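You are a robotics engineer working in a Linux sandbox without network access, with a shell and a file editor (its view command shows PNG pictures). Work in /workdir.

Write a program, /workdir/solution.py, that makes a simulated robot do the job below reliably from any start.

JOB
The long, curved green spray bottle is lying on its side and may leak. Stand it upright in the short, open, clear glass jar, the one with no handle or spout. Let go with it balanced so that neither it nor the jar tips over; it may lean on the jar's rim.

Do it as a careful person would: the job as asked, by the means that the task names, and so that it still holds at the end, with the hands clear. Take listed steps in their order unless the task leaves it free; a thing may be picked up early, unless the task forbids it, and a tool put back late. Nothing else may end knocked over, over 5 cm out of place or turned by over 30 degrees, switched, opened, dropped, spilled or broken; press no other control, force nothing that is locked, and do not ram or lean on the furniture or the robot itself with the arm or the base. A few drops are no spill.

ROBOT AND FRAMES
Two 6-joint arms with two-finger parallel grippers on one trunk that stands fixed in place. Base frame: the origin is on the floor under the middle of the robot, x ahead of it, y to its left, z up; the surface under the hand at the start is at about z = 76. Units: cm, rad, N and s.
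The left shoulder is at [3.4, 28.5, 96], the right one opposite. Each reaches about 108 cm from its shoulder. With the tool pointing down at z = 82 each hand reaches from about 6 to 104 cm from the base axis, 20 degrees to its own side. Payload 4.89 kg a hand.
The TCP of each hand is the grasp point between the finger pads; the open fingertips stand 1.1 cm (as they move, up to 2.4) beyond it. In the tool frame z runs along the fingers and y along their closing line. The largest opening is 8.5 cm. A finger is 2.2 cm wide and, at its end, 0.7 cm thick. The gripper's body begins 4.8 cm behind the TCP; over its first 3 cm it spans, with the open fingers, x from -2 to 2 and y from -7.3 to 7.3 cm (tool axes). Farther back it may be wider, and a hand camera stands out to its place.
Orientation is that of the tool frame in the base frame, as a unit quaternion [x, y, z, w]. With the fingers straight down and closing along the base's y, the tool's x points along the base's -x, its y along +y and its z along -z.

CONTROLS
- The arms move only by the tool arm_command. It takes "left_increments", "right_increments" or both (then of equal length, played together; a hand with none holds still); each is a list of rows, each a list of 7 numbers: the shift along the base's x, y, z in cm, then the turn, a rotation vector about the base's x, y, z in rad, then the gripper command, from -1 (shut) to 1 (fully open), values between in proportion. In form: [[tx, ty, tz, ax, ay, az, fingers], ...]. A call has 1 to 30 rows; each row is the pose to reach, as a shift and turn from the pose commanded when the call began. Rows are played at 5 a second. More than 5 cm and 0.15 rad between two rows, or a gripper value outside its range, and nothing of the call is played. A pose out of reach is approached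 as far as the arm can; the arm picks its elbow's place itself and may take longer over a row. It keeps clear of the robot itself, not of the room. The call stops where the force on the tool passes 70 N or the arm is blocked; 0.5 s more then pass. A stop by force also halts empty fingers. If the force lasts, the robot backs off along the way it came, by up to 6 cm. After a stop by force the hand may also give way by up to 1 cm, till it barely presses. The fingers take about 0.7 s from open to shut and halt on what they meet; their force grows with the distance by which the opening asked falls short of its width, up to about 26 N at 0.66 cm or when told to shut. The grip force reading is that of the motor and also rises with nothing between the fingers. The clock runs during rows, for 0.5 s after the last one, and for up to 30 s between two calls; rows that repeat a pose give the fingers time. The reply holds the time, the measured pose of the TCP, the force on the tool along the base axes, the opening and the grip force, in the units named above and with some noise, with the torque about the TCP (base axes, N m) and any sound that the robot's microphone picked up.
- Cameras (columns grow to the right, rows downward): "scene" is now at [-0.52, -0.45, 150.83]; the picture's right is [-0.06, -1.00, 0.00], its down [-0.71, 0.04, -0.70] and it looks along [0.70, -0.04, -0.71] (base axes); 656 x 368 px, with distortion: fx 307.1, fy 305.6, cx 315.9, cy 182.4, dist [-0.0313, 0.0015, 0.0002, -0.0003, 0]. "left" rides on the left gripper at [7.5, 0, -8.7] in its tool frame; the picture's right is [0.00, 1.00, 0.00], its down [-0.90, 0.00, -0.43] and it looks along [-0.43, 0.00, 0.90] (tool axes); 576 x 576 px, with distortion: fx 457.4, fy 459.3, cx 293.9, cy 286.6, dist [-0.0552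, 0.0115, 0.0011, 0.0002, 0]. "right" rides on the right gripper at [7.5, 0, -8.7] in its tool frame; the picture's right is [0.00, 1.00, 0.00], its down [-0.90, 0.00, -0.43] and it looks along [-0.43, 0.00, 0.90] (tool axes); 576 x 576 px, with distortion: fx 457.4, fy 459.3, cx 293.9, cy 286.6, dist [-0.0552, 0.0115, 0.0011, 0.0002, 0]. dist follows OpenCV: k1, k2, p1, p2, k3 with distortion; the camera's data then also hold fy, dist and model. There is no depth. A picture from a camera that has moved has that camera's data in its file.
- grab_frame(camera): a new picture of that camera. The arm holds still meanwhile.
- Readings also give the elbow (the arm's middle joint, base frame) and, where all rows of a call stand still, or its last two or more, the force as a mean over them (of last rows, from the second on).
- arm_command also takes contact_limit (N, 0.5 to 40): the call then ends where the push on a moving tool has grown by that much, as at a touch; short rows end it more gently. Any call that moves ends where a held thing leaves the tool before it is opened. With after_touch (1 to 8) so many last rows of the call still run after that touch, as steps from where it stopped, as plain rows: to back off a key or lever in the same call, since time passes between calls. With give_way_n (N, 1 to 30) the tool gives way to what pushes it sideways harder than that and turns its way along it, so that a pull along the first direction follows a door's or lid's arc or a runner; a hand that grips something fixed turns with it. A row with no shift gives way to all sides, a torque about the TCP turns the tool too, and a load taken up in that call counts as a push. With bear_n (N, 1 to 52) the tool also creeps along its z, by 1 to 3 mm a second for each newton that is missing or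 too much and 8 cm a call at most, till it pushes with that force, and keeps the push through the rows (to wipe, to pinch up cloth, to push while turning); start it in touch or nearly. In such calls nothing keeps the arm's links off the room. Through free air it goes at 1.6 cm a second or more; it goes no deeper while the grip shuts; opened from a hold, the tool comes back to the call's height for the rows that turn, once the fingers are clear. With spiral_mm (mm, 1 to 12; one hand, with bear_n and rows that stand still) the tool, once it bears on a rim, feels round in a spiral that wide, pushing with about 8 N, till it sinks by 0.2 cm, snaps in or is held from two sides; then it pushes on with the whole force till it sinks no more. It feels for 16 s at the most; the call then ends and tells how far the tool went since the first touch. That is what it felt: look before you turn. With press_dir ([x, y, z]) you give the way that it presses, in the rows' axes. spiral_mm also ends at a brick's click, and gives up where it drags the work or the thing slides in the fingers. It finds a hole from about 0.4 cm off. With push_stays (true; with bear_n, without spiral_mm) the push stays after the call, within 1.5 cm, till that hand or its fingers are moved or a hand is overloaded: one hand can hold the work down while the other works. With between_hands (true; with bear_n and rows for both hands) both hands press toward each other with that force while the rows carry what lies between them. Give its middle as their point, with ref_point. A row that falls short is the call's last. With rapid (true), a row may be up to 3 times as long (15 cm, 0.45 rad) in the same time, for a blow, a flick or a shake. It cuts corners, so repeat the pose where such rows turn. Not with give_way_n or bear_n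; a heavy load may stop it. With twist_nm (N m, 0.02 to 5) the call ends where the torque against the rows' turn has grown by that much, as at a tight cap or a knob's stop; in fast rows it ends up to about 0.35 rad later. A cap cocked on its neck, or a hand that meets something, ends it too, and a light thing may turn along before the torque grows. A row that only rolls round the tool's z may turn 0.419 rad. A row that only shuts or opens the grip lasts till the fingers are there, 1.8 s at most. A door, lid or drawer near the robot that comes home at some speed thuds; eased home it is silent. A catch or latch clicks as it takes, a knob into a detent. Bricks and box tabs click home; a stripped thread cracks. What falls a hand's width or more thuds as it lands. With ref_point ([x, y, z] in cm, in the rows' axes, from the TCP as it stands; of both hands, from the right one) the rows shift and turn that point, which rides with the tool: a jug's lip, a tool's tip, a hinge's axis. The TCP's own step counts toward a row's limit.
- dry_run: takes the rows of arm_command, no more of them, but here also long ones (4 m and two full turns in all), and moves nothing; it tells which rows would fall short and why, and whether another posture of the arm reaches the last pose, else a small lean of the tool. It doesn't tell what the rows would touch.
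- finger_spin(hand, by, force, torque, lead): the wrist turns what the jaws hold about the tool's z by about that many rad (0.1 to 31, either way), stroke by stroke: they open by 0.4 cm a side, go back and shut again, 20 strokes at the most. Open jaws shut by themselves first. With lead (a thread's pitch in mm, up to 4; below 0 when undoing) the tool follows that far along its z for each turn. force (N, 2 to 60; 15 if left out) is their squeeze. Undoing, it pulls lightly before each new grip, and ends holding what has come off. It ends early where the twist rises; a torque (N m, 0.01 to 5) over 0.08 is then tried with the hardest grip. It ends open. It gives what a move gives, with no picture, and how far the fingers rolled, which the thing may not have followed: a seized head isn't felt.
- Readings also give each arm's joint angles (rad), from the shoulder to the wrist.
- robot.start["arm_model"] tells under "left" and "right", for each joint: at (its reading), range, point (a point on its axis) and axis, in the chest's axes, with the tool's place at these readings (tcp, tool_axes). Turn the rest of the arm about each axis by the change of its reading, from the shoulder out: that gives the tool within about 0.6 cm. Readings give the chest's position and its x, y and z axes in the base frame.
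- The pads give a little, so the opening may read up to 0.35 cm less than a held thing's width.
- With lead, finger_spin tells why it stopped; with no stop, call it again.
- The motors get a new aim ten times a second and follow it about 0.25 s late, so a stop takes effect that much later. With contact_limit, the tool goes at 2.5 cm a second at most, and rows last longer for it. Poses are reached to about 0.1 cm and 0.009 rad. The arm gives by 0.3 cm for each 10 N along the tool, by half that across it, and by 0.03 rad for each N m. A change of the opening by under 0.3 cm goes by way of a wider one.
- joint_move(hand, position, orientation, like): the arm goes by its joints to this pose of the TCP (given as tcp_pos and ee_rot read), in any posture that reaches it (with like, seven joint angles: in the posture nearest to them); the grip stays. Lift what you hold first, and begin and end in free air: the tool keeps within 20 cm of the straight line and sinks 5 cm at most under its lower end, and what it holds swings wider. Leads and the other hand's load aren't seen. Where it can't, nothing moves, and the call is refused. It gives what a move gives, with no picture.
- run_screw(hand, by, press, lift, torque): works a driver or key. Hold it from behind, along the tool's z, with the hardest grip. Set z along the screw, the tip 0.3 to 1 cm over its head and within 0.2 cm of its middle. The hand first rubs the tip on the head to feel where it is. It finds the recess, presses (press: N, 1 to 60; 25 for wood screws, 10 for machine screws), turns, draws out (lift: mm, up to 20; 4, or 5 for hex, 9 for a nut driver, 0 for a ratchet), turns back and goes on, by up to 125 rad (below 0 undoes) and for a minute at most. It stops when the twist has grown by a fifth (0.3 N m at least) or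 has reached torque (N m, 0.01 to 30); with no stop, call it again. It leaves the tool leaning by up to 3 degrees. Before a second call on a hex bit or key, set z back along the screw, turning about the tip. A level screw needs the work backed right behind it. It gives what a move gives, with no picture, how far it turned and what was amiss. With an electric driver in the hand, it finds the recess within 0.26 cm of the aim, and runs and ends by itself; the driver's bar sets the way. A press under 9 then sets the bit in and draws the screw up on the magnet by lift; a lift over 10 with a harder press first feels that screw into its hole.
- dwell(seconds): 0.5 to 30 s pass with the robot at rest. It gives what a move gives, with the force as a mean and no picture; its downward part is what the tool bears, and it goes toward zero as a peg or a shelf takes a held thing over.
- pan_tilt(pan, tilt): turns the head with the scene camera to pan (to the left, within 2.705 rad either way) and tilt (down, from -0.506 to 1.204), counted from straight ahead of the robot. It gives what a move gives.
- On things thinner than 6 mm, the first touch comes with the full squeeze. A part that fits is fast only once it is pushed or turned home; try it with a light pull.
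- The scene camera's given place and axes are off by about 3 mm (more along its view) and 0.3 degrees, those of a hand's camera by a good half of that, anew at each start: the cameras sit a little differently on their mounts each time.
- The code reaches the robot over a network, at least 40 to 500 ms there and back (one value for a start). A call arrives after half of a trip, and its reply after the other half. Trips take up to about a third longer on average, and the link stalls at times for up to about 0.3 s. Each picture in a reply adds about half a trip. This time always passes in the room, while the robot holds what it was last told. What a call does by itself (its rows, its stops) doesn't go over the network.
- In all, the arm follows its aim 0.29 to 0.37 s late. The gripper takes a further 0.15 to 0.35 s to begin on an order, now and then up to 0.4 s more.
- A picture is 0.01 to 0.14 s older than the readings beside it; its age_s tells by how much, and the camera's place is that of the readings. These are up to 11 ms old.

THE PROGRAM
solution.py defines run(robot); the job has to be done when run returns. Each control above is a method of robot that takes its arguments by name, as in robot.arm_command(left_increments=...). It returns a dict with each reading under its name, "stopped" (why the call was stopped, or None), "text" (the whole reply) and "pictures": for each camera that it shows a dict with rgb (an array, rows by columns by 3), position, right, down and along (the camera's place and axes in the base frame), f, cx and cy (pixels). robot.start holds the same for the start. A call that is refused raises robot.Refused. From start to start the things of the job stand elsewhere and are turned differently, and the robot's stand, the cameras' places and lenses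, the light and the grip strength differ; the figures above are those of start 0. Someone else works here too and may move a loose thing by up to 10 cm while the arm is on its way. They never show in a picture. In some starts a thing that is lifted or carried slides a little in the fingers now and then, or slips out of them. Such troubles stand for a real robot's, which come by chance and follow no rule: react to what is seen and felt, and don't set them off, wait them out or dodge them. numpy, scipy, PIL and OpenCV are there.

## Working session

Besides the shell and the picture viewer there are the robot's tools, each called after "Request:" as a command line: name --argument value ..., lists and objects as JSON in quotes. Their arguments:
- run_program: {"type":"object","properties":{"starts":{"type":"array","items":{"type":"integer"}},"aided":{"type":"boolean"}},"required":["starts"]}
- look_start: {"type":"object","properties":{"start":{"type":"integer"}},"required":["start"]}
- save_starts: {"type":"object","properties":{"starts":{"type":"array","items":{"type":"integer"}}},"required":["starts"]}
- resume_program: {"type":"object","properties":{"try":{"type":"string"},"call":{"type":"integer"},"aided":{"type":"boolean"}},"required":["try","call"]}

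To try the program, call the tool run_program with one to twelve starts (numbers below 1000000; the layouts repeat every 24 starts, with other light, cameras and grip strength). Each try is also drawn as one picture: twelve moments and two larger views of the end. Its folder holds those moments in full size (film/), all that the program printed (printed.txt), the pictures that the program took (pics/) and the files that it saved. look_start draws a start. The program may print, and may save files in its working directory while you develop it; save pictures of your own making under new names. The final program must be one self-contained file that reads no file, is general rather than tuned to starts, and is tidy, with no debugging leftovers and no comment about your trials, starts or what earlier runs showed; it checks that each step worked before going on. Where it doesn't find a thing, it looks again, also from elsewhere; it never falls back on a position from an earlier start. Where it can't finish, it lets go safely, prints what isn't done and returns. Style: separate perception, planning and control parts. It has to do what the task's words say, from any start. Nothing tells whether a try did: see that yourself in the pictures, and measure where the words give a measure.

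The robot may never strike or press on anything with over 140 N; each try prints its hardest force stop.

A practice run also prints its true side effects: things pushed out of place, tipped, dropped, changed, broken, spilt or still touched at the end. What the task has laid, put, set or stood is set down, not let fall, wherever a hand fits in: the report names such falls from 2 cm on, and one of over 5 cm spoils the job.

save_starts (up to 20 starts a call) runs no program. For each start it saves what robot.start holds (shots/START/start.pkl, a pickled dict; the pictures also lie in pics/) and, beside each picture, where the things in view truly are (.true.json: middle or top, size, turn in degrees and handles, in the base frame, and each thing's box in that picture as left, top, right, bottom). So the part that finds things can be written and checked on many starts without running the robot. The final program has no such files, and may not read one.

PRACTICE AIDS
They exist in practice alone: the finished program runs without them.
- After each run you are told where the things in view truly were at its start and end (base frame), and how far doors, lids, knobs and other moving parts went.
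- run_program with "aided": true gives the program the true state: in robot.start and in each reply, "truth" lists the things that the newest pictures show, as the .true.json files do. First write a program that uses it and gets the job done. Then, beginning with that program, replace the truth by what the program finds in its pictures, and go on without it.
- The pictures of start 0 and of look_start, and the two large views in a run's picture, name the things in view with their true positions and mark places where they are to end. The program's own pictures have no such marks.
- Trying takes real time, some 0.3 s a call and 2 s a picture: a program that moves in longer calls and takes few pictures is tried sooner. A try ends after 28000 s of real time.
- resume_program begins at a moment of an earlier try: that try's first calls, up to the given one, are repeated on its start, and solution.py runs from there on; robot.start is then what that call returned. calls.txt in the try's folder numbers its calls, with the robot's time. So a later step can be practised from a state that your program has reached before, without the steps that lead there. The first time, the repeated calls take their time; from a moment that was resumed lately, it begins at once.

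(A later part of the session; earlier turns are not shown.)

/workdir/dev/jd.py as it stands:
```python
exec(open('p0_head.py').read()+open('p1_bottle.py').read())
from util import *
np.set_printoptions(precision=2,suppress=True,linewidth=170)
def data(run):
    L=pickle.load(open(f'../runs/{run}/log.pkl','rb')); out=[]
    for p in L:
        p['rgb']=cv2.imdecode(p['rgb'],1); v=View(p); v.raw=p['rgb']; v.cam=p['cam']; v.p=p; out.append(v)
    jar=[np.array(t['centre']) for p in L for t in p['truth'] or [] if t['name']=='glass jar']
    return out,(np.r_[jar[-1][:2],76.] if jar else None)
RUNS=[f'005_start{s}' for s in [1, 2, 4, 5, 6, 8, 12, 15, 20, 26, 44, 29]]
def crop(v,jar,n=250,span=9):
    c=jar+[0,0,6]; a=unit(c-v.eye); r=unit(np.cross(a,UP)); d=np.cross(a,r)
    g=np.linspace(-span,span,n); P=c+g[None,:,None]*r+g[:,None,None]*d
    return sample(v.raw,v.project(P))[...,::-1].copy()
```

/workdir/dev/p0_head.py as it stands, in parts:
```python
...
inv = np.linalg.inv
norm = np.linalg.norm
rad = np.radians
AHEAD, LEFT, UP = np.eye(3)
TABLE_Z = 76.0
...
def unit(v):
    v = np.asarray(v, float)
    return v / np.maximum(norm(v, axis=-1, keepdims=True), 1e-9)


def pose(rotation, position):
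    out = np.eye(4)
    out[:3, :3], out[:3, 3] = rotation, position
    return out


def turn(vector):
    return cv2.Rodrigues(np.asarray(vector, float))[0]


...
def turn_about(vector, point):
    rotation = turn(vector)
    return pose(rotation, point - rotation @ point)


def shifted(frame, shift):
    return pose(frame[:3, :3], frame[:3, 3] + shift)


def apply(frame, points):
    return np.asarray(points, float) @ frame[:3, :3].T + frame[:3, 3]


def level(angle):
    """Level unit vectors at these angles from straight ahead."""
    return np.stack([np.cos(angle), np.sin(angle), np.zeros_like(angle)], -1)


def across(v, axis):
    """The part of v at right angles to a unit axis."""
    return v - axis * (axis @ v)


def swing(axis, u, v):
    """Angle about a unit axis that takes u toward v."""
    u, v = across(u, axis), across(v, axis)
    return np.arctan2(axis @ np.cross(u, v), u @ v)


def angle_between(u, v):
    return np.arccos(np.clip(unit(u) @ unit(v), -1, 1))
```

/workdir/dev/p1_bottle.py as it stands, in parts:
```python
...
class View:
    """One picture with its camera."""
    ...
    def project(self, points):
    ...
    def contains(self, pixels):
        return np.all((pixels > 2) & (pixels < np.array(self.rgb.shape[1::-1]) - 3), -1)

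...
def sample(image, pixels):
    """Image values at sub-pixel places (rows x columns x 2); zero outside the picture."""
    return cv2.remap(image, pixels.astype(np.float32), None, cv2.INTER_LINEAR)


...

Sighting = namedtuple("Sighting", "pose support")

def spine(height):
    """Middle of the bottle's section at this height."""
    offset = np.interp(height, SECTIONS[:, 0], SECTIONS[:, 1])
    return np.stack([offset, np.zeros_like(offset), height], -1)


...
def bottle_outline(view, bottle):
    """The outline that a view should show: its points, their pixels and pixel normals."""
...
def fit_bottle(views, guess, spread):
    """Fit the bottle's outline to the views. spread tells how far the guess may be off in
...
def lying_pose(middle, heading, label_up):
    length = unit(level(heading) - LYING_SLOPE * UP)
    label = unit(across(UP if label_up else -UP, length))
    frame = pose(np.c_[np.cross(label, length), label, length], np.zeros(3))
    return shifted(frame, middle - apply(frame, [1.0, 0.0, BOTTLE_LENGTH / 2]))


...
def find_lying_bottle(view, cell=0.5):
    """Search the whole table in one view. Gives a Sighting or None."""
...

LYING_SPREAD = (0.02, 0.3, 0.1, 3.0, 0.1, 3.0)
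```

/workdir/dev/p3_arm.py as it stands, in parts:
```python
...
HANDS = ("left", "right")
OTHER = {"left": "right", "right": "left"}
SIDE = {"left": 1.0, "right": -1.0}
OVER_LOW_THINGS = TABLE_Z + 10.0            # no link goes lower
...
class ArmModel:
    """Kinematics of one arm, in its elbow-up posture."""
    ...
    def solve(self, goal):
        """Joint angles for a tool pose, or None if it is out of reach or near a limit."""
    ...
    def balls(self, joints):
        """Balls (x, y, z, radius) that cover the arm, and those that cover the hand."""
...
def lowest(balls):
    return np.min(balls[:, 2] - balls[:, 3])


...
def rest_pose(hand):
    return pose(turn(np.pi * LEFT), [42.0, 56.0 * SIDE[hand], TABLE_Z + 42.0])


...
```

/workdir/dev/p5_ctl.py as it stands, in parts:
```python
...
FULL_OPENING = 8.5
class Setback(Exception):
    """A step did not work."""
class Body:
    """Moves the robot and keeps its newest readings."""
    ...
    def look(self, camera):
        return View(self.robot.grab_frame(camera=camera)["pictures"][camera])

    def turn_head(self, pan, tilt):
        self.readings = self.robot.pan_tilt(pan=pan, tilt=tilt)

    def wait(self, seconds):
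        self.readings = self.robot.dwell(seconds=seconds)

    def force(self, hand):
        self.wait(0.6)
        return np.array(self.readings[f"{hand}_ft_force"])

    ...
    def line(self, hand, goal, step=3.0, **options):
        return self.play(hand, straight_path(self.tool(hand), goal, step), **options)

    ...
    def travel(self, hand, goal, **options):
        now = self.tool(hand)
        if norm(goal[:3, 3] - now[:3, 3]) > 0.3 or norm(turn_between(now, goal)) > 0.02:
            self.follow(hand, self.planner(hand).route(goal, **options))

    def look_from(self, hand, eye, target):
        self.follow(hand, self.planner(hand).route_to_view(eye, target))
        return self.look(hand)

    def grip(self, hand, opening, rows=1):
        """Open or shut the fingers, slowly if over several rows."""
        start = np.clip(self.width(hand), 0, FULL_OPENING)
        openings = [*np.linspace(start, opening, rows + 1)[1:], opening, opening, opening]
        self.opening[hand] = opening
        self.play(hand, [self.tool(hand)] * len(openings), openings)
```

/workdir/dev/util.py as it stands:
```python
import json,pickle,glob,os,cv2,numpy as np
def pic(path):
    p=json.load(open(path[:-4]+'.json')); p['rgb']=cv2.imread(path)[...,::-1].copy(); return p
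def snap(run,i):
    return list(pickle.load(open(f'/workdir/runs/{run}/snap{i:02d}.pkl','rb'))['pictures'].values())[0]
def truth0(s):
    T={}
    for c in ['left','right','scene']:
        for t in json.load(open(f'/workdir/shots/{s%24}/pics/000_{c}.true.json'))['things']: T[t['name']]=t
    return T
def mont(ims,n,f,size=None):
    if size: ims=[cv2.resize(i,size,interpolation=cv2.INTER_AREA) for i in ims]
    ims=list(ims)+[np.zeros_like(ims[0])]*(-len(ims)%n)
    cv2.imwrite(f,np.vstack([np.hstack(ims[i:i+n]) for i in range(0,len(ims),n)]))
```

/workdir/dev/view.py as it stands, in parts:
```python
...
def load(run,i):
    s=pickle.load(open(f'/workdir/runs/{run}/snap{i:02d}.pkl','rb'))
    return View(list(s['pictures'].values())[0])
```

View /workdir/pics/a.png

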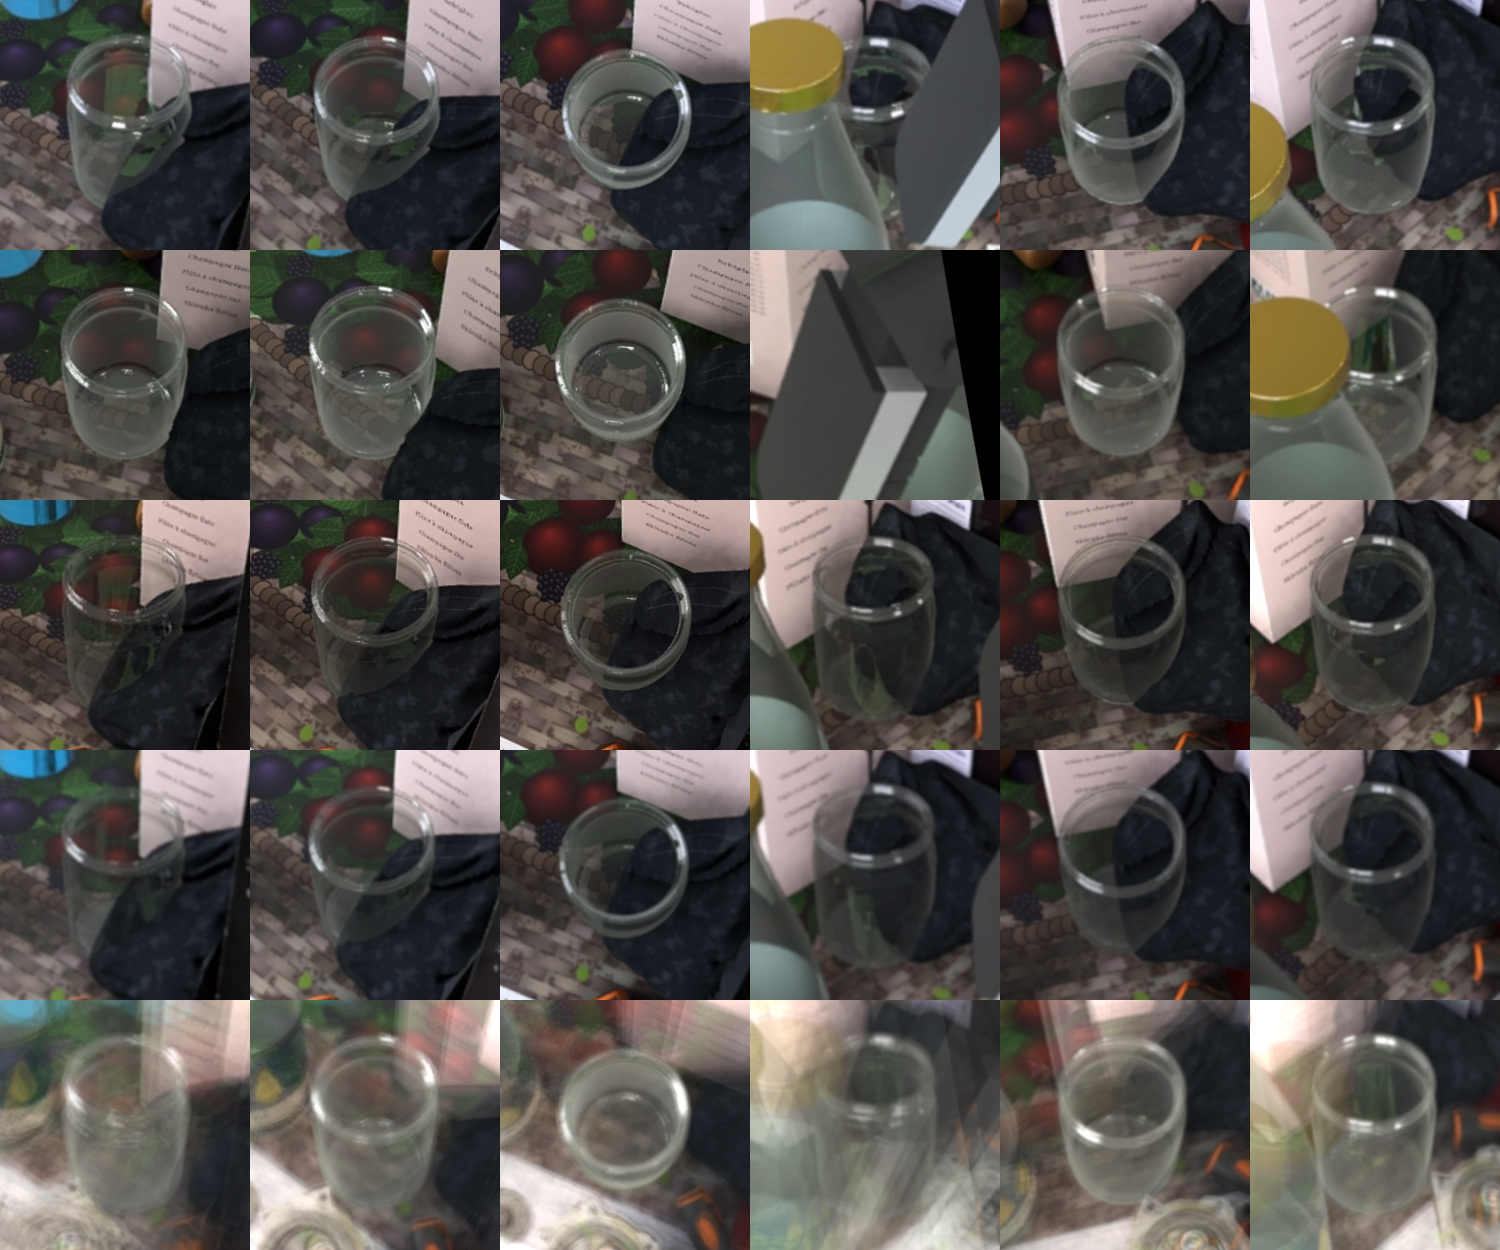

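```bash
cd /workdir/dev; cat > t7.py <<'E'
exec(open('jd.py').read())
D=[data(r) for r in RUNS]
def field(v,jar,z,cell=0.1,eps=0.15):
    g=np.arange(-70,71)*cell; X,Y=np.meshgrid(g,g)
    im=sample(np.log(v.rgb.min(-1)+15),v.project(np.stack([X+jar[0],Y+jar[1],X*0+z],-1)))
    im=cv2.GaussianBlur(im,(0,0),0.8)
    gy,gx=np.gradient(im,cell); G=gx+1j*gy; m=np.abs(G)+1e-9
    Z=X+1j*Y; u=G/m*np.conj(Z/(np.abs(Z)+1e-9)); w=m/(m+eps)
    az=np.angle(Z/complex(*(jar-v.eye)[:2]))
    return np.abs(Z),az,w*u.real,w*(u*u).real
rs=np.arange(2.8,5.01,.1); print('   ',(rs*10).round().astype(int))
for z in (86.2,86.6,87.0):
    F=[field(V[i],j,z) for V,j in D for i in (1,2,3,6)]
    for nm,sel in (('far',lambda a:np.abs(a)<.8),('sid',lambda a:np.abs(np.abs(a)-1.57)<.8),('nea',lambda a:np.abs(a)>2.35)):
      for k in (2,3):
        print(z,nm,k-1,np.array([np.mean([f[k][(np.abs(f[0]-r)<.05)&sel(f[1])].mean() for f in F])*100 for r in rs]).round().astype(int))
E
python3 t7.py
```

```text
    [28 29 30 31 32 33 34 35 36 37 38 39 40 41 42 43 44 45 46 47 48 49 50]
86.2 far 1 [ 34  20   9  -3 -13 -21 -18  -6  11  27  46  56  51  37  20  -1 -18 -30 -34 -37 -35 -29 -24]
86.2 far 2 [40 42 46 45 42 42 42 42 42 43 46 51 50 49 44 42 43 42 41 44 42 37 30]
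86.2 sid 1 [ 36  40  43  46  47  46  43  36  27  17   6  -7 -22 -38 -49 -53 -49 -43 -35 -27 -20 -15 -12]
86.2 sid 2 [24 30 35 42 48 52 51 47 44 43 40 44 48 54 58 55 50 42 33 25 18 12  8]
86.2 nea 1 [ 18  27  37  46  50  49  40  25   9 -13 -36 -52 -57 -48 -29 -11   2   5   3   1   3   6  11]
86.2 nea 2 [10 21 28 33 40 41 35 30 30 36 42 48 51 42 32 23 17 16 16 17 19 20 17]
86.6 far 1 [  1  -5 -10  -8  -2   7  20  33  45  51  45  32  12 -10 -29 -40 -43 -42 -34 -27 -17  -8  -3]
86.6 far 2 [44 40 38 38 42 44 46 47 47 48 46 42 41 41 45 47 48 49 44 34 24 16  8]
86.6 sid 1 [ 32  33  34  36  38  40  42  42  35  26  12  -7 -30 -51 -59 -59 -53 -41 -30 -21 -14 -11  -8]
86.6 sid 2 [27 30 33 38 42 47 48 47 45 43 44 47 51 57 60 57 48 38 29 20 12  8  4]
86.6 nea 1 [  4   8  17  29  42  54  60  55  41  20  -6 -28 -46 -53 -47 -34 -21  -9  -3  -2  -1   1   6]
86.6 nea 2 [-2  0  7 18 32 42 50 48 38 32 32 34 40 46 46 42 32 24 17 16 16 16 15]
87.0 far 1 [ -2   9  16  21  29  37  38  38  36  24   3 -18 -37 -44 -46 -41 -30 -20 -10  -4   1   4   4]
87.0 far 2 [35 38 43 46 48 50 48 43 40 38 41 43 48 52 55 50 40 29 18  9  2 -2 -3]
87.0 sid 1 [ 25  26  28  32  36  40  42  44  39  25   5 -17 -38 -55 -60 -56 -46 -35 -25 -16 -10  -8  -8]
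87.0 sid 2 [27 28 31 35 37 41 42 44 46 45 47 53 57 59 58 52 42 33 22 13  8  5  3]
87.0 nea 1 [  7   6   5  10  20  33  49  60  63  52  29   4 -18 -34 -40 -37 -34 -30 -24 -16 -10  -5   0]
87.0 nea 2 [ 2  2 -2 -1  6 21 39 51 55 51 39 32 32 35 39 40 41 41 33 23 17 14 12]
```

```bash
cd /workdir/dev; cat > t8.py <<'E'
exec(open('jd.py').read())
D=[data(r) for r in RUNS]
def ring(v,X,Y,z,cell,eps=0.15):
    uv=v.project(np.stack([X,Y,X*0+z],-1))
    im=sample(np.log(v.rgb.min(-1)+15),uv)
    im=cv2.GaussianBlur(im,(0,0),0.1/cell)
    gy,gx=np.gradient(im,cell); G=gx+1j*gy; m=np.abs(G)+1e-9
    u=G/m; w=m/(m+eps)*v.contains(uv)
    n=int(5.2/cell); g=np.arange(-n,n+1)*cell; Z=g[None]+1j*g[:,None]; d=(np.abs(Z)-3.85)/0.36; e=Z/(np.abs(Z)+1e-9)
    k1=-d*np.exp(-d*d/2); k1/=np.abs(k1).sum(); k2=np.abs(k1)
    def cor(F,K): return cv2.filter2D(F.real.astype(np.float32),-1,K.real)+cv2.filter2D(F.imag.astype(np.float32),-1,K.imag)
    ki=np.maximum(k1,0);ko=np.minimum(k1,0);ki/=ki.sum();ko/=-ko.sum()
    return np.array([cor(w*u,ki*e),cor(w*u,ko*e),cor(w*u**2,k2*e**2),cor(w*u**3,ki*e**3),cor(w*u**3,ko*e**3)])
cell=.15
X,Y=np.meshgrid(np.arange(55,125,cell),np.arange(-50,50,cell))
combos={'1':lambda m:(m[0]+m[1])/2,'13':lambda m:(m[0]+m[1]+m[3]+m[4])/4,'123':lambda m:(m[0]+m[1]+m[3]+m[4]+m[2])/5,'min13':lambda m:np.minimum(m[0]+m[3],m[1]+m[4])/2}
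res={k:[] for k in combos}
for (V,j),r in zip(D,RUNS):
    M=[ring(v,X,Y,86.9,cell) for v in V[:8]]; near=np.hypot(X-j[0],Y-j[1])<1.5
    for k,f in combos.items():
        S=[f(m) for m in M]; S+= [np.mean([S[i] for i in I],0) for I in((0,1),(1,5),(0,1,4,5),(2,3),(6,7))]
        o=[]
        for s in S:
            i=np.argmax(np.where(near,s,-1)); o.append([s.flat[i],s[~near].max(),X.flat[i]-j[0],Y.flat[i]-j[1]])
        res[k].append(o)
for k in res:
    R=np.array(res[k]); print(k); print(' true min',R[...,0].min(0)); print(' true med',np.median(R[...,0],0)); print(' fals max',R[...,1].max(0)); print(' err max ',np.hypot(R[...,2],R[...,3]).max(0)); print(' bias x  ',np.median(R[...,2],0))
E
time python3 t8.py
```

```text
1
 true min [0.35 0.44 0.46 0.29 0.04 0.28 0.46 0.34 0.39 0.35 0.29 0.37 0.4 ]
 true med [0.5  0.51 0.49 0.39 0.37 0.46 0.52 0.54 0.5  0.39 0.36 0.43 0.51]
 fals max [0.35 0.37 0.33 0.29 0.37 0.31 0.27 0.32 0.23 0.21 0.19 0.19 0.2 ]
 err max  [0.53 0.41 0.32 0.95 1.49 0.64 0.51 0.76 0.4  0.27 0.32 0.32 0.56]
 bias x   [-0.15 -0.08 -0.08  0.07 -0.25 -0.05  0.05 -0.05 -0.15 -0.08 -0.1  -0.05 -0.05]
13
 true min [0.26 0.37 0.38 0.23 0.03 0.23 0.37 0.29 0.31 0.29 0.24 0.3  0.33]
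 true med [0.4  0.43 0.42 0.34 0.29 0.38 0.44 0.46 0.41 0.32 0.29 0.37 0.44]
 fals max [0.3  0.29 0.25 0.22 0.32 0.3  0.23 0.29 0.21 0.18 0.17 0.14 0.17]
 err max  [0.53 0.41 0.39 0.95 1.47 0.64 0.51 0.76 0.4  0.27 0.32 0.32 0.56]
 bias x   [-0.15 -0.08 -0.08  0.07  0.02 -0.05  0.05 -0.05 -0.15 -0.08 -0.1  -0.05 -0.  ]
123
 true min [0.28 0.37 0.39 0.27 0.02 0.23 0.37 0.28 0.32 0.29 0.25 0.32 0.33]
 true med [0.41 0.44 0.43 0.36 0.3  0.39 0.46 0.47 0.41 0.34 0.3  0.39 0.45]
 fals max [0.31 0.29 0.27 0.23 0.33 0.33 0.24 0.29 0.22 0.19 0.19 0.15 0.18]
 err max  [0.5  0.41 0.39 0.46 1.49 0.64 0.51 0.76 0.4  0.32 0.38 0.32 0.56]
 bias x   [-0.15 -0.08 -0.08 -0.   -0.08 -0.05  0.05 -0.05 -0.15 -0.1  -0.1  -0.05 -0.  ]
min13
 true min [0.26 0.34 0.36 0.17 0.02 0.21 0.33 0.22 0.28 0.23 0.2  0.23 0.29]
 true med [0.37 0.4  0.4  0.27 0.23 0.31 0.38 0.39 0.38 0.31 0.25 0.32 0.35]
 fals max [0.27 0.28 0.22 0.16 0.27 0.29 0.18 0.24 0.2  0.14 0.12 0.11 0.11]
 err max  [0.53 0.41 0.32 1.22 1.25 0.64 0.51 0.76 0.45 0.27 0.32 0.32 0.56]
 bias x   [-0.15 -0.08 -0.08 -0.05 -0.23 -0.05  0.07 -0.05 -0.08 -0.08 -0.1  -0.05  0.05]
real	0m20.135s
user	0m19.698s
sys	0m0.696s
```

```bash
cd /workdir/dev; cat > t9.py <<'E'
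exec(open('jd.py').read())
A={}
for r in RUNS:
    V,j=data(r); n=int(r.split('start')[1])%24
    off={2:[-15,5],5:[-20,-10],20:[-10,10]}.get(n,j[:2]-[105.4,-9.2])
    for v in V:
        for t in v.p['truth']:
            if 'foot_top_z' in t and t['foot_top_z'][1]>80: A[t['name']]=(np.array(t['centre'][:2])-off,t['size'],t.get('yaw'),t['foot_top_z'])
for k,v in A.items(): print(k,*v)
E
python3 t9.py
```

```text
spray bottle [60.8 23.4] [32.6, 6.6, 4.6] 28.0 [74.8, 80.8]
glass jar [111.8  -9.5] [8.7, 8.5, 11.3] 175.0 [76.0, 87.3]
big ratchet [ 91.3 -34.4] [25.0, 3.9, 3.3] 177.0 [75.3, 80.4]
blender box [112.  -37.9] [25.9, 12.5, 29.0] -92.0 [76.0, 105.0]
twist lid [104.3   2.5] [4.9, 4.9, 1.2] -60.0 [100.7, 101.9]
reducer body [84.7 -8.8] [10.9, 15.5, 4.5] -90.0 [76.0, 80.5]
valve housing [ 95.7 -13.5] [14.3, 9.2, 6.6] -90.0 [76.0, 82.6]
juice bottle [104.3   2.5] [8.9, 8.8, 25.6] -60.0 [76.0, 101.6]
water bottle cap [125.2   6.4] [3.3, 3.3, 1.6] -90.0 [101.5, 103.1]
champagne glass box [125.4 -19.7] [19.0, 12.5, 23.5] -91.0 [76.0, 99.5]
water bottle [125.2   6.4] [8.0, 8.0, 26.8] -90.0 [76.0, 102.8]
degreaser cap [113.2  62.2] [3.6, 3.6, 1.6] -75.0 [100.5, 102.1]
bath lid [128.2  48. ] [26.2, 16.8, 3.1] -90.0 [94.0, 97.1]
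funnel [120.  26.] [13.5, 11.5, 12.5] -90.0 [76.0, 88.5]
washing tray [84. 51.] [22.0, 17.0, 9.0] -88.0 [76.0, 85.0]
```

```bash
cd /workdir/dev; cat > t10.py <<'E'
exec(open('jd.py').read())
from scipy.optimize import least_squares
O={5:(162,355),13:(405,204),6:(477,222),9:(347,212),7:(488,185)}
V={i:View(snap('004_start0',i)) for i in [5,6,7,9,10,11,12,13]}
r=least_squares(lambda p:np.concatenate([V[i].project(p)-O[i] for i in O]),[110,-18,88]);print(r.x,r.fun)
# carve the dark bag
X,Y=np.meshgrid(np.arange(98,120,1.5),np.arange(-27,-10,1.5)); H=np.zeros_like(X)
for z in np.arange(77,96,.5):
    ok=np.ones_like(X,bool)
    for v in V.values():
        c=sample(v.rgb,v.project(np.stack([X,Y,X*0+z],-1))); ok&=(c.max(-1)<55)&(c[...,2]>=c[...,0])
    H[ok]=z
print(X[0]);print(np.c_[Y[:,0],H])
E
python3 t10.py
```

```text
[117.67 -21.27  86.23] [ -6.27   0.03 -10.08  -1.6   -0.58   0.68   2.93  -1.     0.51   1.81]
[ 98.   99.5 101.  102.5 104.  105.5 107.  108.5 110.  111.5 113.  114.5 116.  117.5 119. ]
[[-27.    0.    0.    0.    0.    0.    0.    0.    0.    0.   79.   78.5  78.   77.5  78.   77. ]
 [-25.5   0.    0.    0.    0.    0.    0.    0.    0.   83.5  83.   82.5  82.   82.   81.   78. ]
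 [-24.    0.    0.    0.    0.    0.   77.5  85.   85.5  85.5  85.5  85.   85.   84.5  81.5  79. ]
 [-22.5   0.    0.    0.    0.    0.   86.   87.   87.   87.   86.5  86.5  86.   85.   83.5  81.5]
 [-21.    0.    0.    0.    0.   84.5  88.5  88.5  88.5  88.   88.   87.5  86.5  86.   86.   82. ]
 [-19.5   0.    0.    0.    0.   88.5  90.   90.   89.5  89.5  89.   88.5  87.5  86.   84.5  79.5]
 [-18.    0.    0.    0.    0.   91.5  91.5  91.   91.   90.   88.5  87.5  86.   85.   82.    0. ]
 [-16.5   0.    0.    0.    0.    0.   89.5  90.   89.5  88.5  87.5  86.   85.   83.5   0.    0. ]
 [-15.    0.    0.    0.    0.    0.    0.    0.   84.5  85.   85.   84.   83.5  81.    0.    0. ]
 [-13.5   0.    0.    0.    0.    0.    0.    0.    0.    0.    0.    0.    0.    0.    0.    0. ]
 [-12.    0.    0.    0.    0.    0.    0.    0.    0.    0.    0.    0.    0.    0.    0.    0. ]
 [-10.5   0.    0.    0.    0.    0.    0.    0.    0.    0.    0.    0.    0.    0.    0.    0. ]]
```

```bash
cd /workdir/dev; python3 - <<'E'
s=open('p1_bottle.py').read()
s=s.replace('''

LYING_SPREAD = (0.02, 0.3, 0.1, 3.0, 0.1, 3.0)
''','''

def green_match(view, bottle):
    """Coarse agreement of a pose with a view: green inside its outline, none outside."""
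    points, pixels, normals = bottle_outline(view, bottle)
    if not len(points):
        return 0.0
    scale = view.focal[0] / norm(points - view.eye, axis=1, keepdims=True)
    depths = np.array([-0.9, -0.6, -0.3, 0.3, 0.6, 0.9])
    profile = sample(view.teal, pixels[:, None] + depths[:, None] * (scale * normals)[:, None])
    return np.sum(profile @ -np.sign(depths)) / 3 / max(len(points), 40)


def find_held_bottle(views, tool, guess):
    """Fit a held bottle, which may have slid along the pads or swung between them."""
    pinch = apply(tool, [0, 0, 1.0])
    guesses = [turn_about(angle * tool[:3, 1], pinch) @ shifted(guess, -slide * guess[:3, 2])
               for angle in rad(np.arange(-40, 41, 5)) for slide in np.arange(-4.5, 7.6, 1.5)]
    guesses.sort(key=lambda bottle: -sum(green_match(view, bottle) for view in views))
    fits = [fit_bottle(views, bottle, FREE_SPREAD) for bottle in [guess] + guesses[:4]]
    return max(fits, key=lambda fit: sum(fit.support))
''')
s=s.replace('''Sighting = namedtuple''','''LYING_SPREAD = (0.02, 0.3, 0.1, 3.0, 0.1, 3.0)
FREE_SPREAD = (0.3, 0.3, 0.2, 3.0, 3.0, 3.0)

Sighting = namedtuple''')
open('p1_bottle.py','w').write(s)
E
cat > p2_jar.py <<'E'


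# ---- The jar. Its thick glass neck shows from above as a pale ring.

JAR_RIM_Z, JAR_FLOOR_Z = TABLE_Z + 11.3, TABLE_Z + 0.7
RING_Z, RING_RADIUS, RING_WIDTH = TABLE_Z + 10.9, 3.85, 0.36

Ring = namedtuple("Ring", "centre score")


def ring_scores(view, plane, cell):
    """For each point of a level grid: how well a ring around it has both its edges."""
    pixels = view.project(plane)
    pale = sample(np.log(view.rgb.min(-1) + 15), pixels)
    dy, dx = np.gradient(cv2.GaussianBlur(pale, (0, 0), 0.1 / cell), cell)
    strength, direction = np.hypot(dx, dy), np.arctan2(dy, dx)
    strength = strength / (strength + 0.15) * view.contains(pixels)

    half = int((RING_RADIUS + 4 * RING_WIDTH) / cell)
    y, x = np.mgrid[-half:half + 1, -half:half + 1] * cell
    beyond, bearing = (np.hypot(x, y) - RING_RADIUS) / RING_WIDTH, np.arctan2(y, x)
    slope = -beyond * np.exp(-beyond ** 2 / 2)
    edges = [sum(cv2.filter2D(strength * wave(order * direction), -1, edge * wave(order * bearing))
                 for order in (1, 3) for wave in (np.cos, np.sin)) / (2 * np.abs(edge).sum())
             for edge in (np.maximum(slope, 0), np.minimum(slope, 0))]
    return np.minimum(*edges)


def find_rings(views, around, reach, count=2):
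    """The best places for the jar's mouth within reach (x, y) of a point, best first.
    A place is scored by the views that show it best, as others may have it hidden."""
    cell = 0.1 if max(reach) < 20 else 0.16
    x, y = np.meshgrid(*(np.arange(-r - 5, r + 5, cell) + c for r, c in zip(reach, around)))
    plane = np.stack([x, y, np.full_like(x, RING_Z)], -1)
    scores = np.sort([ring_scores(view, plane, cell) for view in views], 0)[-3:].mean(0)
    rings = []
    for _ in range(count):
        best = np.unravel_index(np.argmax(scores), scores.shape)
        rings.append(Ring(np.array([x[best], y[best], JAR_RIM_Z]), scores[best]))
        scores[np.hypot(x - x[best], y - y[best]) < 3.0] = -1
    return rings


def find_jar_near(views, around, reach=14.0):
    """The middle of the jar's mouth, if one ring near a point stands out; else None."""
    best, second = find_rings(views, around, (reach, reach))
    needed = 0.18 if len(views) > 1 or norm(best.centre - around) < 1.5 else 0.27
    return best.centre if best.score > max(needed, 1.25 * second.score) else None
E
cat > p4_plan.py <<'E'


# ---- Taking the bottle and standing it in the jar. A hold is the bottle's pose in the tool.

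NECK = 17.0                                 # grip height: slim, even and clear of the trigger
GRASP_TILTS = rad([28, 22, 34, 16, 40, 10])     # of the fingers toward the bottle's foot
CARRY_Z = JAR_RIM_Z + 4.0                   # of the foot of the upright bottle
RUN_IN = 34.0                               # the bottle is stood upright this far before the jar

# The bottle's lower part is slanted. It passes the jar's mouth with this frame upright.
PLUMB = pose(turn(rad(9) * LEFT), [-0.05, 0, -0.3])

Grasp = namedtuple("Grasp", "hand tool hold")


def grasp_pose(bottle, tilt, twist):
    """Fingers across the neck, leaning toward the foot, with their tips just off the table."""
    footward = turn(twist * UP) @ unit(bottle[:3, :3] @ (spine(NECK - 1.5) - spine(NECK + 1.5)))
    down = unit(across(-UP, footward))
    along = np.cos(tilt) * down + np.sin(tilt) * footward
    x_axis = unit(across(footward, along))
    neck = apply(bottle, spine(NECK))
    lowest_z = TABLE_Z + 0.25 + 2.4 * abs(along[2]) + 1.1 * abs(x_axis[2])
    depth = max(0.4, (lowest_z - neck[2]) / abs(along[2]))
    return pose(np.c_[x_axis, np.cross(along, x_axis), along], neck - depth * along)


def upright_pose(hold, place, foot_z, heading):
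    """Tool pose that has the bottle ready for the jar, over a place, the fingers on a heading."""
    tool = inv(hold @ PLUMB)
    facing = turn((heading - swing(UP, AHEAD, tool[:3, 2])) * UP)
    return pose(facing, [place[0], place[1], foot_z]) @ tool


def plan_heading(model, hold, jar):
    """The heading nearest to straight ahead on which an arm can serve the jar, or None."""
    natural = swing(UP, AHEAD, jar - model.points[0])
    for heading in sorted(rad(np.arange(-30, 31, 3)), key=lambda h: abs(h - natural / 3)):
        stations = [(jar - RUN_IN * level(heading), CARRY_Z), (jar + 0.5 * level(heading), CARRY_Z),
                    (jar + 0.5 * level(heading), JAR_FLOOR_Z - 1.0)]
        postures = [model.solve(upright_pose(hold, *station, heading)) for station in stations]
        if all(q is not None and lowest(model.balls(q)[0]) > OVER_LOW_THINGS for q in postures):
            return heading
    return None


def plan_grasp(models, hands, bottle, jar):
    """A grasp with which one of these hands can take the bottle and serve the jar, or None."""
    for hand in hands:
        for tilt in GRASP_TILTS:
            for twist in rad([0, 4, -4, 8, -8]):
                tool = grasp_pose(bottle, tilt, twist)
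                hold = inv(tool) @ bottle
                postures = [models[hand].solve(shifted(tool, rise * UP)) for rise in (0, 14)]
                if (all(q is not None for q in postures)
                        and plan_heading(models[hand], hold, jar) is not None):
                    return Grasp(hand, tool, hold)
    return None


def highest_above(model, tool, rise):
    """The pose over a tool pose, as far up toward that rise as the arm reaches."""
    poses = (shifted(tool, height * UP) for height in np.arange(rise, 0, -2.0))
    return next((above for above in poses if model.solve(above) is not None), tool)


def pointing_down(tool):
    """The same place, with the fingers swung straight down."""
    axis = unit(np.cross(tool[:3, 2], -UP))
    return turn_about(axis * angle_between(tool[:3, 2], -UP), tool[:3, 3]) @ tool


def foot_of(bottle):
    return (bottle @ PLUMB)[:3, 3]


def stands_in(bottle, jar):
    at_rim = apply(bottle, spine(JAR_RIM_Z - JAR_FLOOR_Z))
    return (angle_between(bottle[:3, 2], UP) < rad(25) and norm((at_rim - jar)[:2]) < 3.0
            and abs(bottle[2, 3] - JAR_FLOOR_Z) < 1.5)
E
cat > p6_job.py <<'E'


class Job:
    """The steps of the job, each checked before the next."""

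    def __init__(self, robot):
        self.body = Body(robot)
        self.jar = None         # middle of the jar's mouth
        self.lying = None       # pose in which the bottle was found
        self.hand = None        # the hand that handles the bottle
        self.hold = None        # the bottle's pose in that hand's tool, while it is held
        self.heading = None     # of the fingers at the jar

    def attempt(self):
        self.locate_jar()
        self.locate_bottle()
        self.pick_up()
        self.turn_upright()
        self.bring_over_jar()
        self.lower_into_jar()
        self.let_go()

    # ---- Looking

    def locate_jar(self):
        """Survey the table with both hand cameras, then look closely at the likely places."""
        body, views = self.body, []
        for eye, target in (((68, 20), (98, 4)), ((66, 34), (95, 34)), ((48, 20), (72, 12))):
            for hand in HANDS:
                mirror = np.array([1, SIDE[hand], 1])
                views.append(body.look_from(hand, mirror * [*eye, TABLE_Z + 46],
                                            mirror * [*target, TABLE_Z + 8]))
            for ring in find_rings(views, (85, 0), (40, 55)):
                hand = "left" if ring.centre[1] > 0 else "right"
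                body.travel(OTHER[hand], rest_pose(OTHER[hand]))
                close = [body.look_from(hand, ring.centre + [-21, aside * SIDE[hand], 33], ring.centre)
                         for aside in (14, 0)]
                self.jar = find_jar_near(close, ring.centre)
                body.travel(hand, rest_pose(hand))
                if self.jar is not None:
                    return
        raise Setback("the jar was not found")

    def locate_bottle(self):
        for pan in (0.0, 0.45, -0.45):
            self.body.turn_head(pan, 0.85)
            if sighting := find_lying_bottle(self.body.look("scene")):
                self.lying = sighting.pose
                return
        raise Setback("the bottle was not found")

    def aim_at_bottle(self):
        view = self.body.look(self.hand)
        sighting = fit_bottle([view], self.lying, LYING_SPREAD)
        if sighting.support[0] < 0.7:
            sighting = find_lying_bottle(view)
        if sighting is None:
            raise Setback("the bottle is no longer under the hand")
        self.lying = sighting.pose
        return self.choose_grasp([self.hand])

    def choose_grasp(self, hands):
        grasp = plan_grasp(self.body.models, hands, self.lying, self.jar)
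        if grasp is None:
            raise Setback("no grasp")
        return grasp

    def measure_hold(self, *other_views):
        tool = self.body.tool(self.hand)
        sighting = find_held_bottle([self.body.look(self.hand), *other_views], tool, tool @ self.hold)
        if min(sighting.support) < 0.4:
            raise Setback("the bottle is not seen in the hand")
        self.hold = inv(tool) @ sighting.pose

    # ---- Handling

    def pick_up(self):
        body = self.body
        grasp = self.choose_grasp(sorted(HANDS, key=lambda hand: -SIDE[hand] * (self.jar[1] - 15)))
        hand = self.hand = grasp.hand
        body.travel(hand, highest_above(body.models[hand], grasp.tool, 26))
        grasp = self.aim_at_bottle()
        body.travel(hand, shifted(grasp.tool, 9 * UP))
        grasp = self.aim_at_bottle()
        body.line(hand, shifted(grasp.tool, 5 * UP))
        if not body.line(hand, grasp.tool, 0.5, contact_limit=6):
            raise Setback("the fingers met something")
        self.aim_at_bottle()
        body.grip(hand, 0.0, rows=6)
        self.hold = inv(body.tool(hand)) @ self.lying
        self.measure_hold()
        body.line(hand, shifted(grasp.tool, 13 * UP), 1.5)
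        body.force(hand)
        self.measure_hold()

    def turn_upright(self):
        body, hand = self.body, self.hand
        self.heading = plan_heading(body.models[hand], self.hold, self.jar)
        ready = upright_pose(self.hold, self.jar - RUN_IN * level(self.heading), CARRY_Z, self.heading)
        lifted = pointing_down(body.tool(hand))
        lifted[2, 3] = TABLE_Z + 23
        body.travel(hand, lifted)
        turned = pointing_down(ready)
        turned[2, 3] = TABLE_Z + 23
        body.travel(hand, turned)
        body.travel(hand, ready)
        self.measure_hold()

    def bring_over_jar(self):
        body, hand, watcher = self.body, self.hand, OTHER[self.hand]
        view = body.look_from(watcher, self.jar + [-24, 24 * SIDE[watcher], 33], self.jar + 8 * UP)
        jar = find_jar_near([view], self.jar)
        if jar is None:
            raise Setback("jar gone")
        self.jar = jar
        for _ in range(4):
            body.line(hand, upright_pose(self.hold, self.jar, CARRY_Z, self.heading))
            view = body.look(watcher)
            self.measure_hold(view)
            jar = find_jar_near([view], self.jar)
            if jar is None:
                raise Setback("jar gone")
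            self.jar = jar
            if norm((foot_of(body.tool(hand) @ self.hold) - self.jar)[:2]) < 0.35:
                return

    def lower_into_jar(self):
        body, hand = self.body, self.hand
        for foot_z, step in ((JAR_RIM_Z + 1, 0.5), (JAR_RIM_Z - 1.5, 0.2), (JAR_FLOOR_Z + 1.2, 0.5),
                             (JAR_FLOOR_Z - 1.0, 0.1)):
            if not body.line(hand, upright_pose(self.hold, self.jar, foot_z, self.heading), step,
                             contact_limit=2.5):
                break
        self.measure_hold(body.look(OTHER[hand]))

    def let_go(self):
        body, hand = self.body, self.hand
        bottle = body.tool(hand) @ self.hold
        body.grip(hand, FULL_OPENING, rows=12)
        body.look(OTHER[hand]); body.look(hand)
        tool = body.tool(hand)
        body.line(hand, shifted(tool, -8 * tool[:3, 2]), 1.0)
        body.line(hand, shifted(tool, -24 * tool[:3, 2] + 4 * UP))
        body.wait(1.0)
        sighting = fit_bottle([body.look(name) for name in HANDS], bottle @ turn_about(rad(7) * LEFT, np.zeros(3)), FREE_SPREAD)
        print("stands", stands_in(sighting.pose, self.jar), sighting.support, sighting.pose[:3, 3] - self.jar, sighting.pose[:3, 2])


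def run(robot):
    try:
        Job(robot).attempt()
    except Setback as s:
        print(s)
E
cat > p9_dev.py <<'E'


# ---- DEV LOGGING
import pickle, time as _time
np.set_printoptions(precision=2, suppress=True, linewidth=200)
_run = run
class _Spy:
    def __init__(s, r):
        s.r = r; s.start = r.start; s.Refused = r.Refused; s.log = []; s.f = open('trace.txt', 'w'); s.last = r.start; s.T = {}
    def note(s, *a):
        print(*a, file=s.f, flush=True)
    def __getattr__(s, name):
        def call(**k):
            o = getattr(s.r, name)(**k)
            if name == 'grab_frame':
                p = dict(o['pictures'][k['camera']]); p['truth'] = o.get('truth'); p['cam'] = k['camera']; p['rgb'] = cv2.imencode('.png', p['rgb'])[1]
                p['read'] = {a: b for a, b in s.last.items() if a not in ('pictures', 'text', 'truth')}; s.log.append(p)
                s.T = {t['name']: t for t in o.get('truth') or []}
                s.note(f'  pic{len(s.log) - 1}', k['camera'], p['position'], *[(n[:5], t['centre'], t.get('yaw'), t.get('tilt')) for n, t in s.T.items() if n in ('glass jar', 'spray bottle')])
            else:
                s.last = o
                h = 'left' if 'left_increments' in k else 'right'
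                s.note(o['time'], name[:5], h[0], len(k.get(h + '_increments', [])), o[h + '_tcp_pos'], 'F', o[h + '_ft_force'], 'T', o[h + '_torque'], 'w', o[h + '_gripper_width'], o['stopped'] or '', *[l for l in o['text'].split('\n') if 'sound' in l or 'heard' in l])
            return o
        return call
def run(robot):
    spy = _Spy(robot); G = globals()
    def wrap(name, show):
        f = G[name]
        def g(*a, **k):
            o = f(*a, **k); spy.note('   ', name, show(o, *a)); return o
        G[name] = g
    def sb(o, *a):
        if o is None: return None
        spy.log[-1]['fit'] = o.pose
        c = apply(o.pose, [0.55, 0, 16.3]); t = spy.T.get('spray bottle')
        return f"c {c} z {o.pose[:3, 2]} foot {foot_of(o.pose)} sup {np.array(o.support)}" + (f" ERR {c - t['centre']}" if t else '')
    def sh(o, views, tool, *a):
        H = inv(o.pose) @ tool
        return sb(o) + f" pinch {apply(H, [0, 0, 1])} tilt {np.degrees(np.arcsin(-H[2, 2])):.1f}"
    wrap('find_lying_bottle', sb); wrap('find_held_bottle', sh)
    for n in ('find_standing_bottle', 'refind_lying_bottle'):
        if n in G: wrap(n, sb)
    wrap('find_rings', lambda o, *a: ' '.join(f'{r.centre[:2]} {r.score:.2f}' for r in o))
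    wrap('plan_grasp', lambda o, *a: o and f'{o.hand} {o.tool[:3, 3]} tilt {np.degrees(np.arcsin(-o.hold[2, 2])):.0f}')
    try:
        _run(spy)
    finally:
        pickle.dump(spy.log, open('log.pkl', 'wb'))
E
cat > build.sh <<'E'
cd /workdir/dev; cat p0_head.py p1_bottle.py p2_jar.py p3_arm.py p4_plan.py p5_ctl.py p6_job.py > core.py
if [ "$1" = final ]; then cp core.py ../solution.py; else cat core.py p9_dev.py $1 > ../solution.py; fi
E
sh build.sh
cat > t11.py <<'E'
from core import *
from util import *
st=pickle.load(open('../shots/0/start.pkl','rb')); M={h:ArmModel(st,h) for h in HANDS}
h=np.arange(.5,11,.5);P=apply(inv(PLUMB),spine(h));print(P[:,0].round(2))
for s in range(24):
    T=truth0(s); b=lying_pose(np.array(T['spray bottle']['centre']),rad(T['spray bottle']['yaw']+180),True); jar=np.r_[T['glass jar']['centre'][:2],87.3]; o=''
    for h in HANDS:
        g=plan_grasp(M,[h],b,jar)
        o+=f' | {h} '+(f'tilt {np.degrees(np.arcsin(-g.hold[2,2])):.0f} head {np.degrees(plan_heading(M[h],g.hold,jar)):.0f} rise {highest_above(M[h],g.tool,26)[2,3]-g.tool[2,3]:.0f}' if g else 'none')
    print(s,o)
E
python3 t11.py
```

```text
[-0.08 -0.11 -0.15 -0.19 -0.18 -0.16 -0.15 -0.13 -0.08 -0.04  0.01  0.05
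  0.1   0.15  0.2   0.25  0.27  0.29  0.31  0.33  0.31]
0  | left none | right tilt 28 head 6 rise 26
1  | left tilt 28 head -9 rise 26 | right tilt 28 head 9 rise 26
2  | left tilt 28 head -9 rise 26 | right tilt 28 head 6 rise 26
3  | left tilt 28 head -9 rise 26 | right tilt 28 head 9 rise 26
4  | left tilt 28 head -9 rise 26 | right tilt 28 head 6 rise 26
5  | left tilt 28 head -15 rise 26 | right tilt 28 head 6 rise 26
6  | left tilt 28 head -9 rise 26 | right tilt 28 head 6 rise 26
7  | left tilt 28 head -9 rise 26 | right tilt 28 head 6 rise 26
8  | left tilt 28 head -9 rise 26 | right tilt 28 head 9 rise 26
9  | left tilt 28 head -9 rise 26 | right tilt 22 head 6 rise 14
10  | left tilt 28 head -9 rise 26 | right tilt 28 head 9 rise 26
11  | left tilt 28 head -9 rise 26 | right tilt 28 head 9 rise 26
12  | left tilt 28 head -12 rise 26 | right tilt 28 head 6 rise 26
13  | left tilt 28 head -9 rise 26 | right tilt 27 head 9 rise 26
14  | left tilt 28 head -9 rise 26 | right tilt 28 head 9 rise 26
15  | left tilt 28 head -6 rise 26 | right tilt 28 head 9 rise 26
16  | left tilt 28 head -9 rise 26 | right tilt 28 head 9 rise 24
17  | left tilt 28 head -9 rise 26 | right tilt 28 head 6 rise 26
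18  | left tilt 28 head -9 rise 26 | right tilt 28 head 9 rise 26
19  | left tilt 28 head -9 rise 26 | right tilt 28 head 6 rise 26
20  | left tilt 28 head -9 rise 26 | right tilt 28 head 6 rise 26
21  | left tilt 28 head -9 rise 26 | right tilt 28 head 9 rise 20
22  | left tilt 28 head -9 rise 26 | right tilt 28 head 9 rise 26
23  | left tilt 28 head -9 rise 26 | right tilt 28 head 9 rise 26
```

Request:
run_program --starts '[0]' --aided true

```text
start 0: the program crashed; ended at 52 s after 24 calls; force stops 0; side effects: sprayer is still touched; picture: runs/006_start0/film.png
truly, at the start (base frame, cm): spray bottle middle [61.4, 5.6, 77.8], turned 175.0 degrees; glass jar middle [105.4, -9.2, 81.6], turned -90.0 degrees; spray trigger middle [70.5, 7.1, 77.4], turned to -0.0 degrees (shut 0.0, open 16.0); spinner handle middle [83.5, -24.4, 77.2], turned 100.0 degrees; worn sealing ring middle [84.2, -17.8, 76.9], turned -90.0 degrees; reducer cover middle [84.6, -17.9, 76.6], turned -90.0 degrees; long spline bit middle [81.8, -42.2, 77.4], turned -102.0 degrees; long spline bit middle [83.3, -42.5, 77.4], turned -102.0 degrees; jar lid middle [88.0, 25.0, 76.7], turned -90.0 degrees; reducer body middle [84.7, -8.8, 78.3], turned -90.0 degrees; small ratchet middle [89.9, -29.6, 77.1], turned -164.0 degrees
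truly, at the end (base frame, cm): spray bottle middle [61.2, 5.7, 91.0], turned 173.0 degrees; glass jar middle [105.4, -9.2, 81.6], turned -90.0 degrees; spray trigger middle [70.4, 6.9, 90.7], turned to -0.0 degrees (shut 0.0, open 16.0); reducer body middle [84.7, -8.8, 78.3], turned -90.0 degrees; worn diaphragm middle [89.7, 0.1, 76.1], turned -90.0 degrees; blue-striped spanner middle [90.8, 5.1, 76.3], turned -90.0 degrees; jar lid middle [88.0, 25.0, 76.7], turned -90.0 degrees; worn sealing ring middle [84.2, -17.8, 76.9], turned -90.0 degrees; reducer cover middle [84.6, -17.9, 76.6], turned -90.0 degrees; nut middle [95.5, -2.5, 76.4], turned -90.0 degrees; sheet of squared paper middle [90.2, -13.4, 76.0], its own corners [[79.9, 3.1, 76.0], [79.9, -29.9, 76.0], [100.5, -29.9, 76.0], [100.5, 3.1, 76.0]], 100% lying open; diaphragm plate middle [95.5, -2.5, 76.1], turned -90.0 degrees; spinner handle middle [83.5, -24.4, 77.2], turned 100.0 degrees; valve housing middle [95.7, -13.5, 79.3], turned -90.0 degrees; juice bottle middle [104.4, 2.5, 88.8], turned -60.0 degrees; twist lid middle [104.4, 2.5, 101.3], turned -60.0 degrees
truly, parts that move: spray trigger turns from 0 (shut) to 16 (open) degrees: -0 at the start, -0 to -0 on the way, -0 at the end; blender box lid turns from 0 (shut) to 150 (open) degrees: -0 at the start, -0 to -0 on the way, -0 at the end; small ratchet reverse lever turns from -25 (shut) to 25 (open) degrees: 25 at the start, 25 to 25 on the way, 25 at the end; small ratchet release button slides from 0 (shut) to 3 (open) mm: -0 at the start, -0 to -0 on the way, -0 at the end; champagne glass box lid turns from 0 (shut) to 150 (open) degrees: -0 at the start, -0 to -0 on the way, -0 at the end
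AttributeError: 'NoneType' object has no attribute 'cos'

The above exception was the direct cause of the following exception:

Traceback (most recent call last):
  File "solution.py", line 873, in run
    _run(spy)
    ~~~~^^^^^
  File "solution.py", line 824, in run
    Job(robot).attempt()
    ~~~~~~~~~~~~~~~~~~^^
  File "solution.py", line 691, in attempt
    self.turn_upright()
    ~~~~~~~~~~~~~~~~~^^
  File "solution.py", line 772, in turn_upright
    ready = upright_pose(self.hold, self.jar - RUN_IN * level(self.heading), CARRY_Z, self.heading)
                                                        ~~~~~^^^^^^^^^^^^^^
  File "solution.py", line 62, in level
    return np.stack([np.cos(angle), np.sin(angle), np.zeros_like(angle)], -1)
                     ~~~~~~^^^^^^^
TypeError: loop of ufunc does not support argument 0 of type NoneType which has no callable cos method
```

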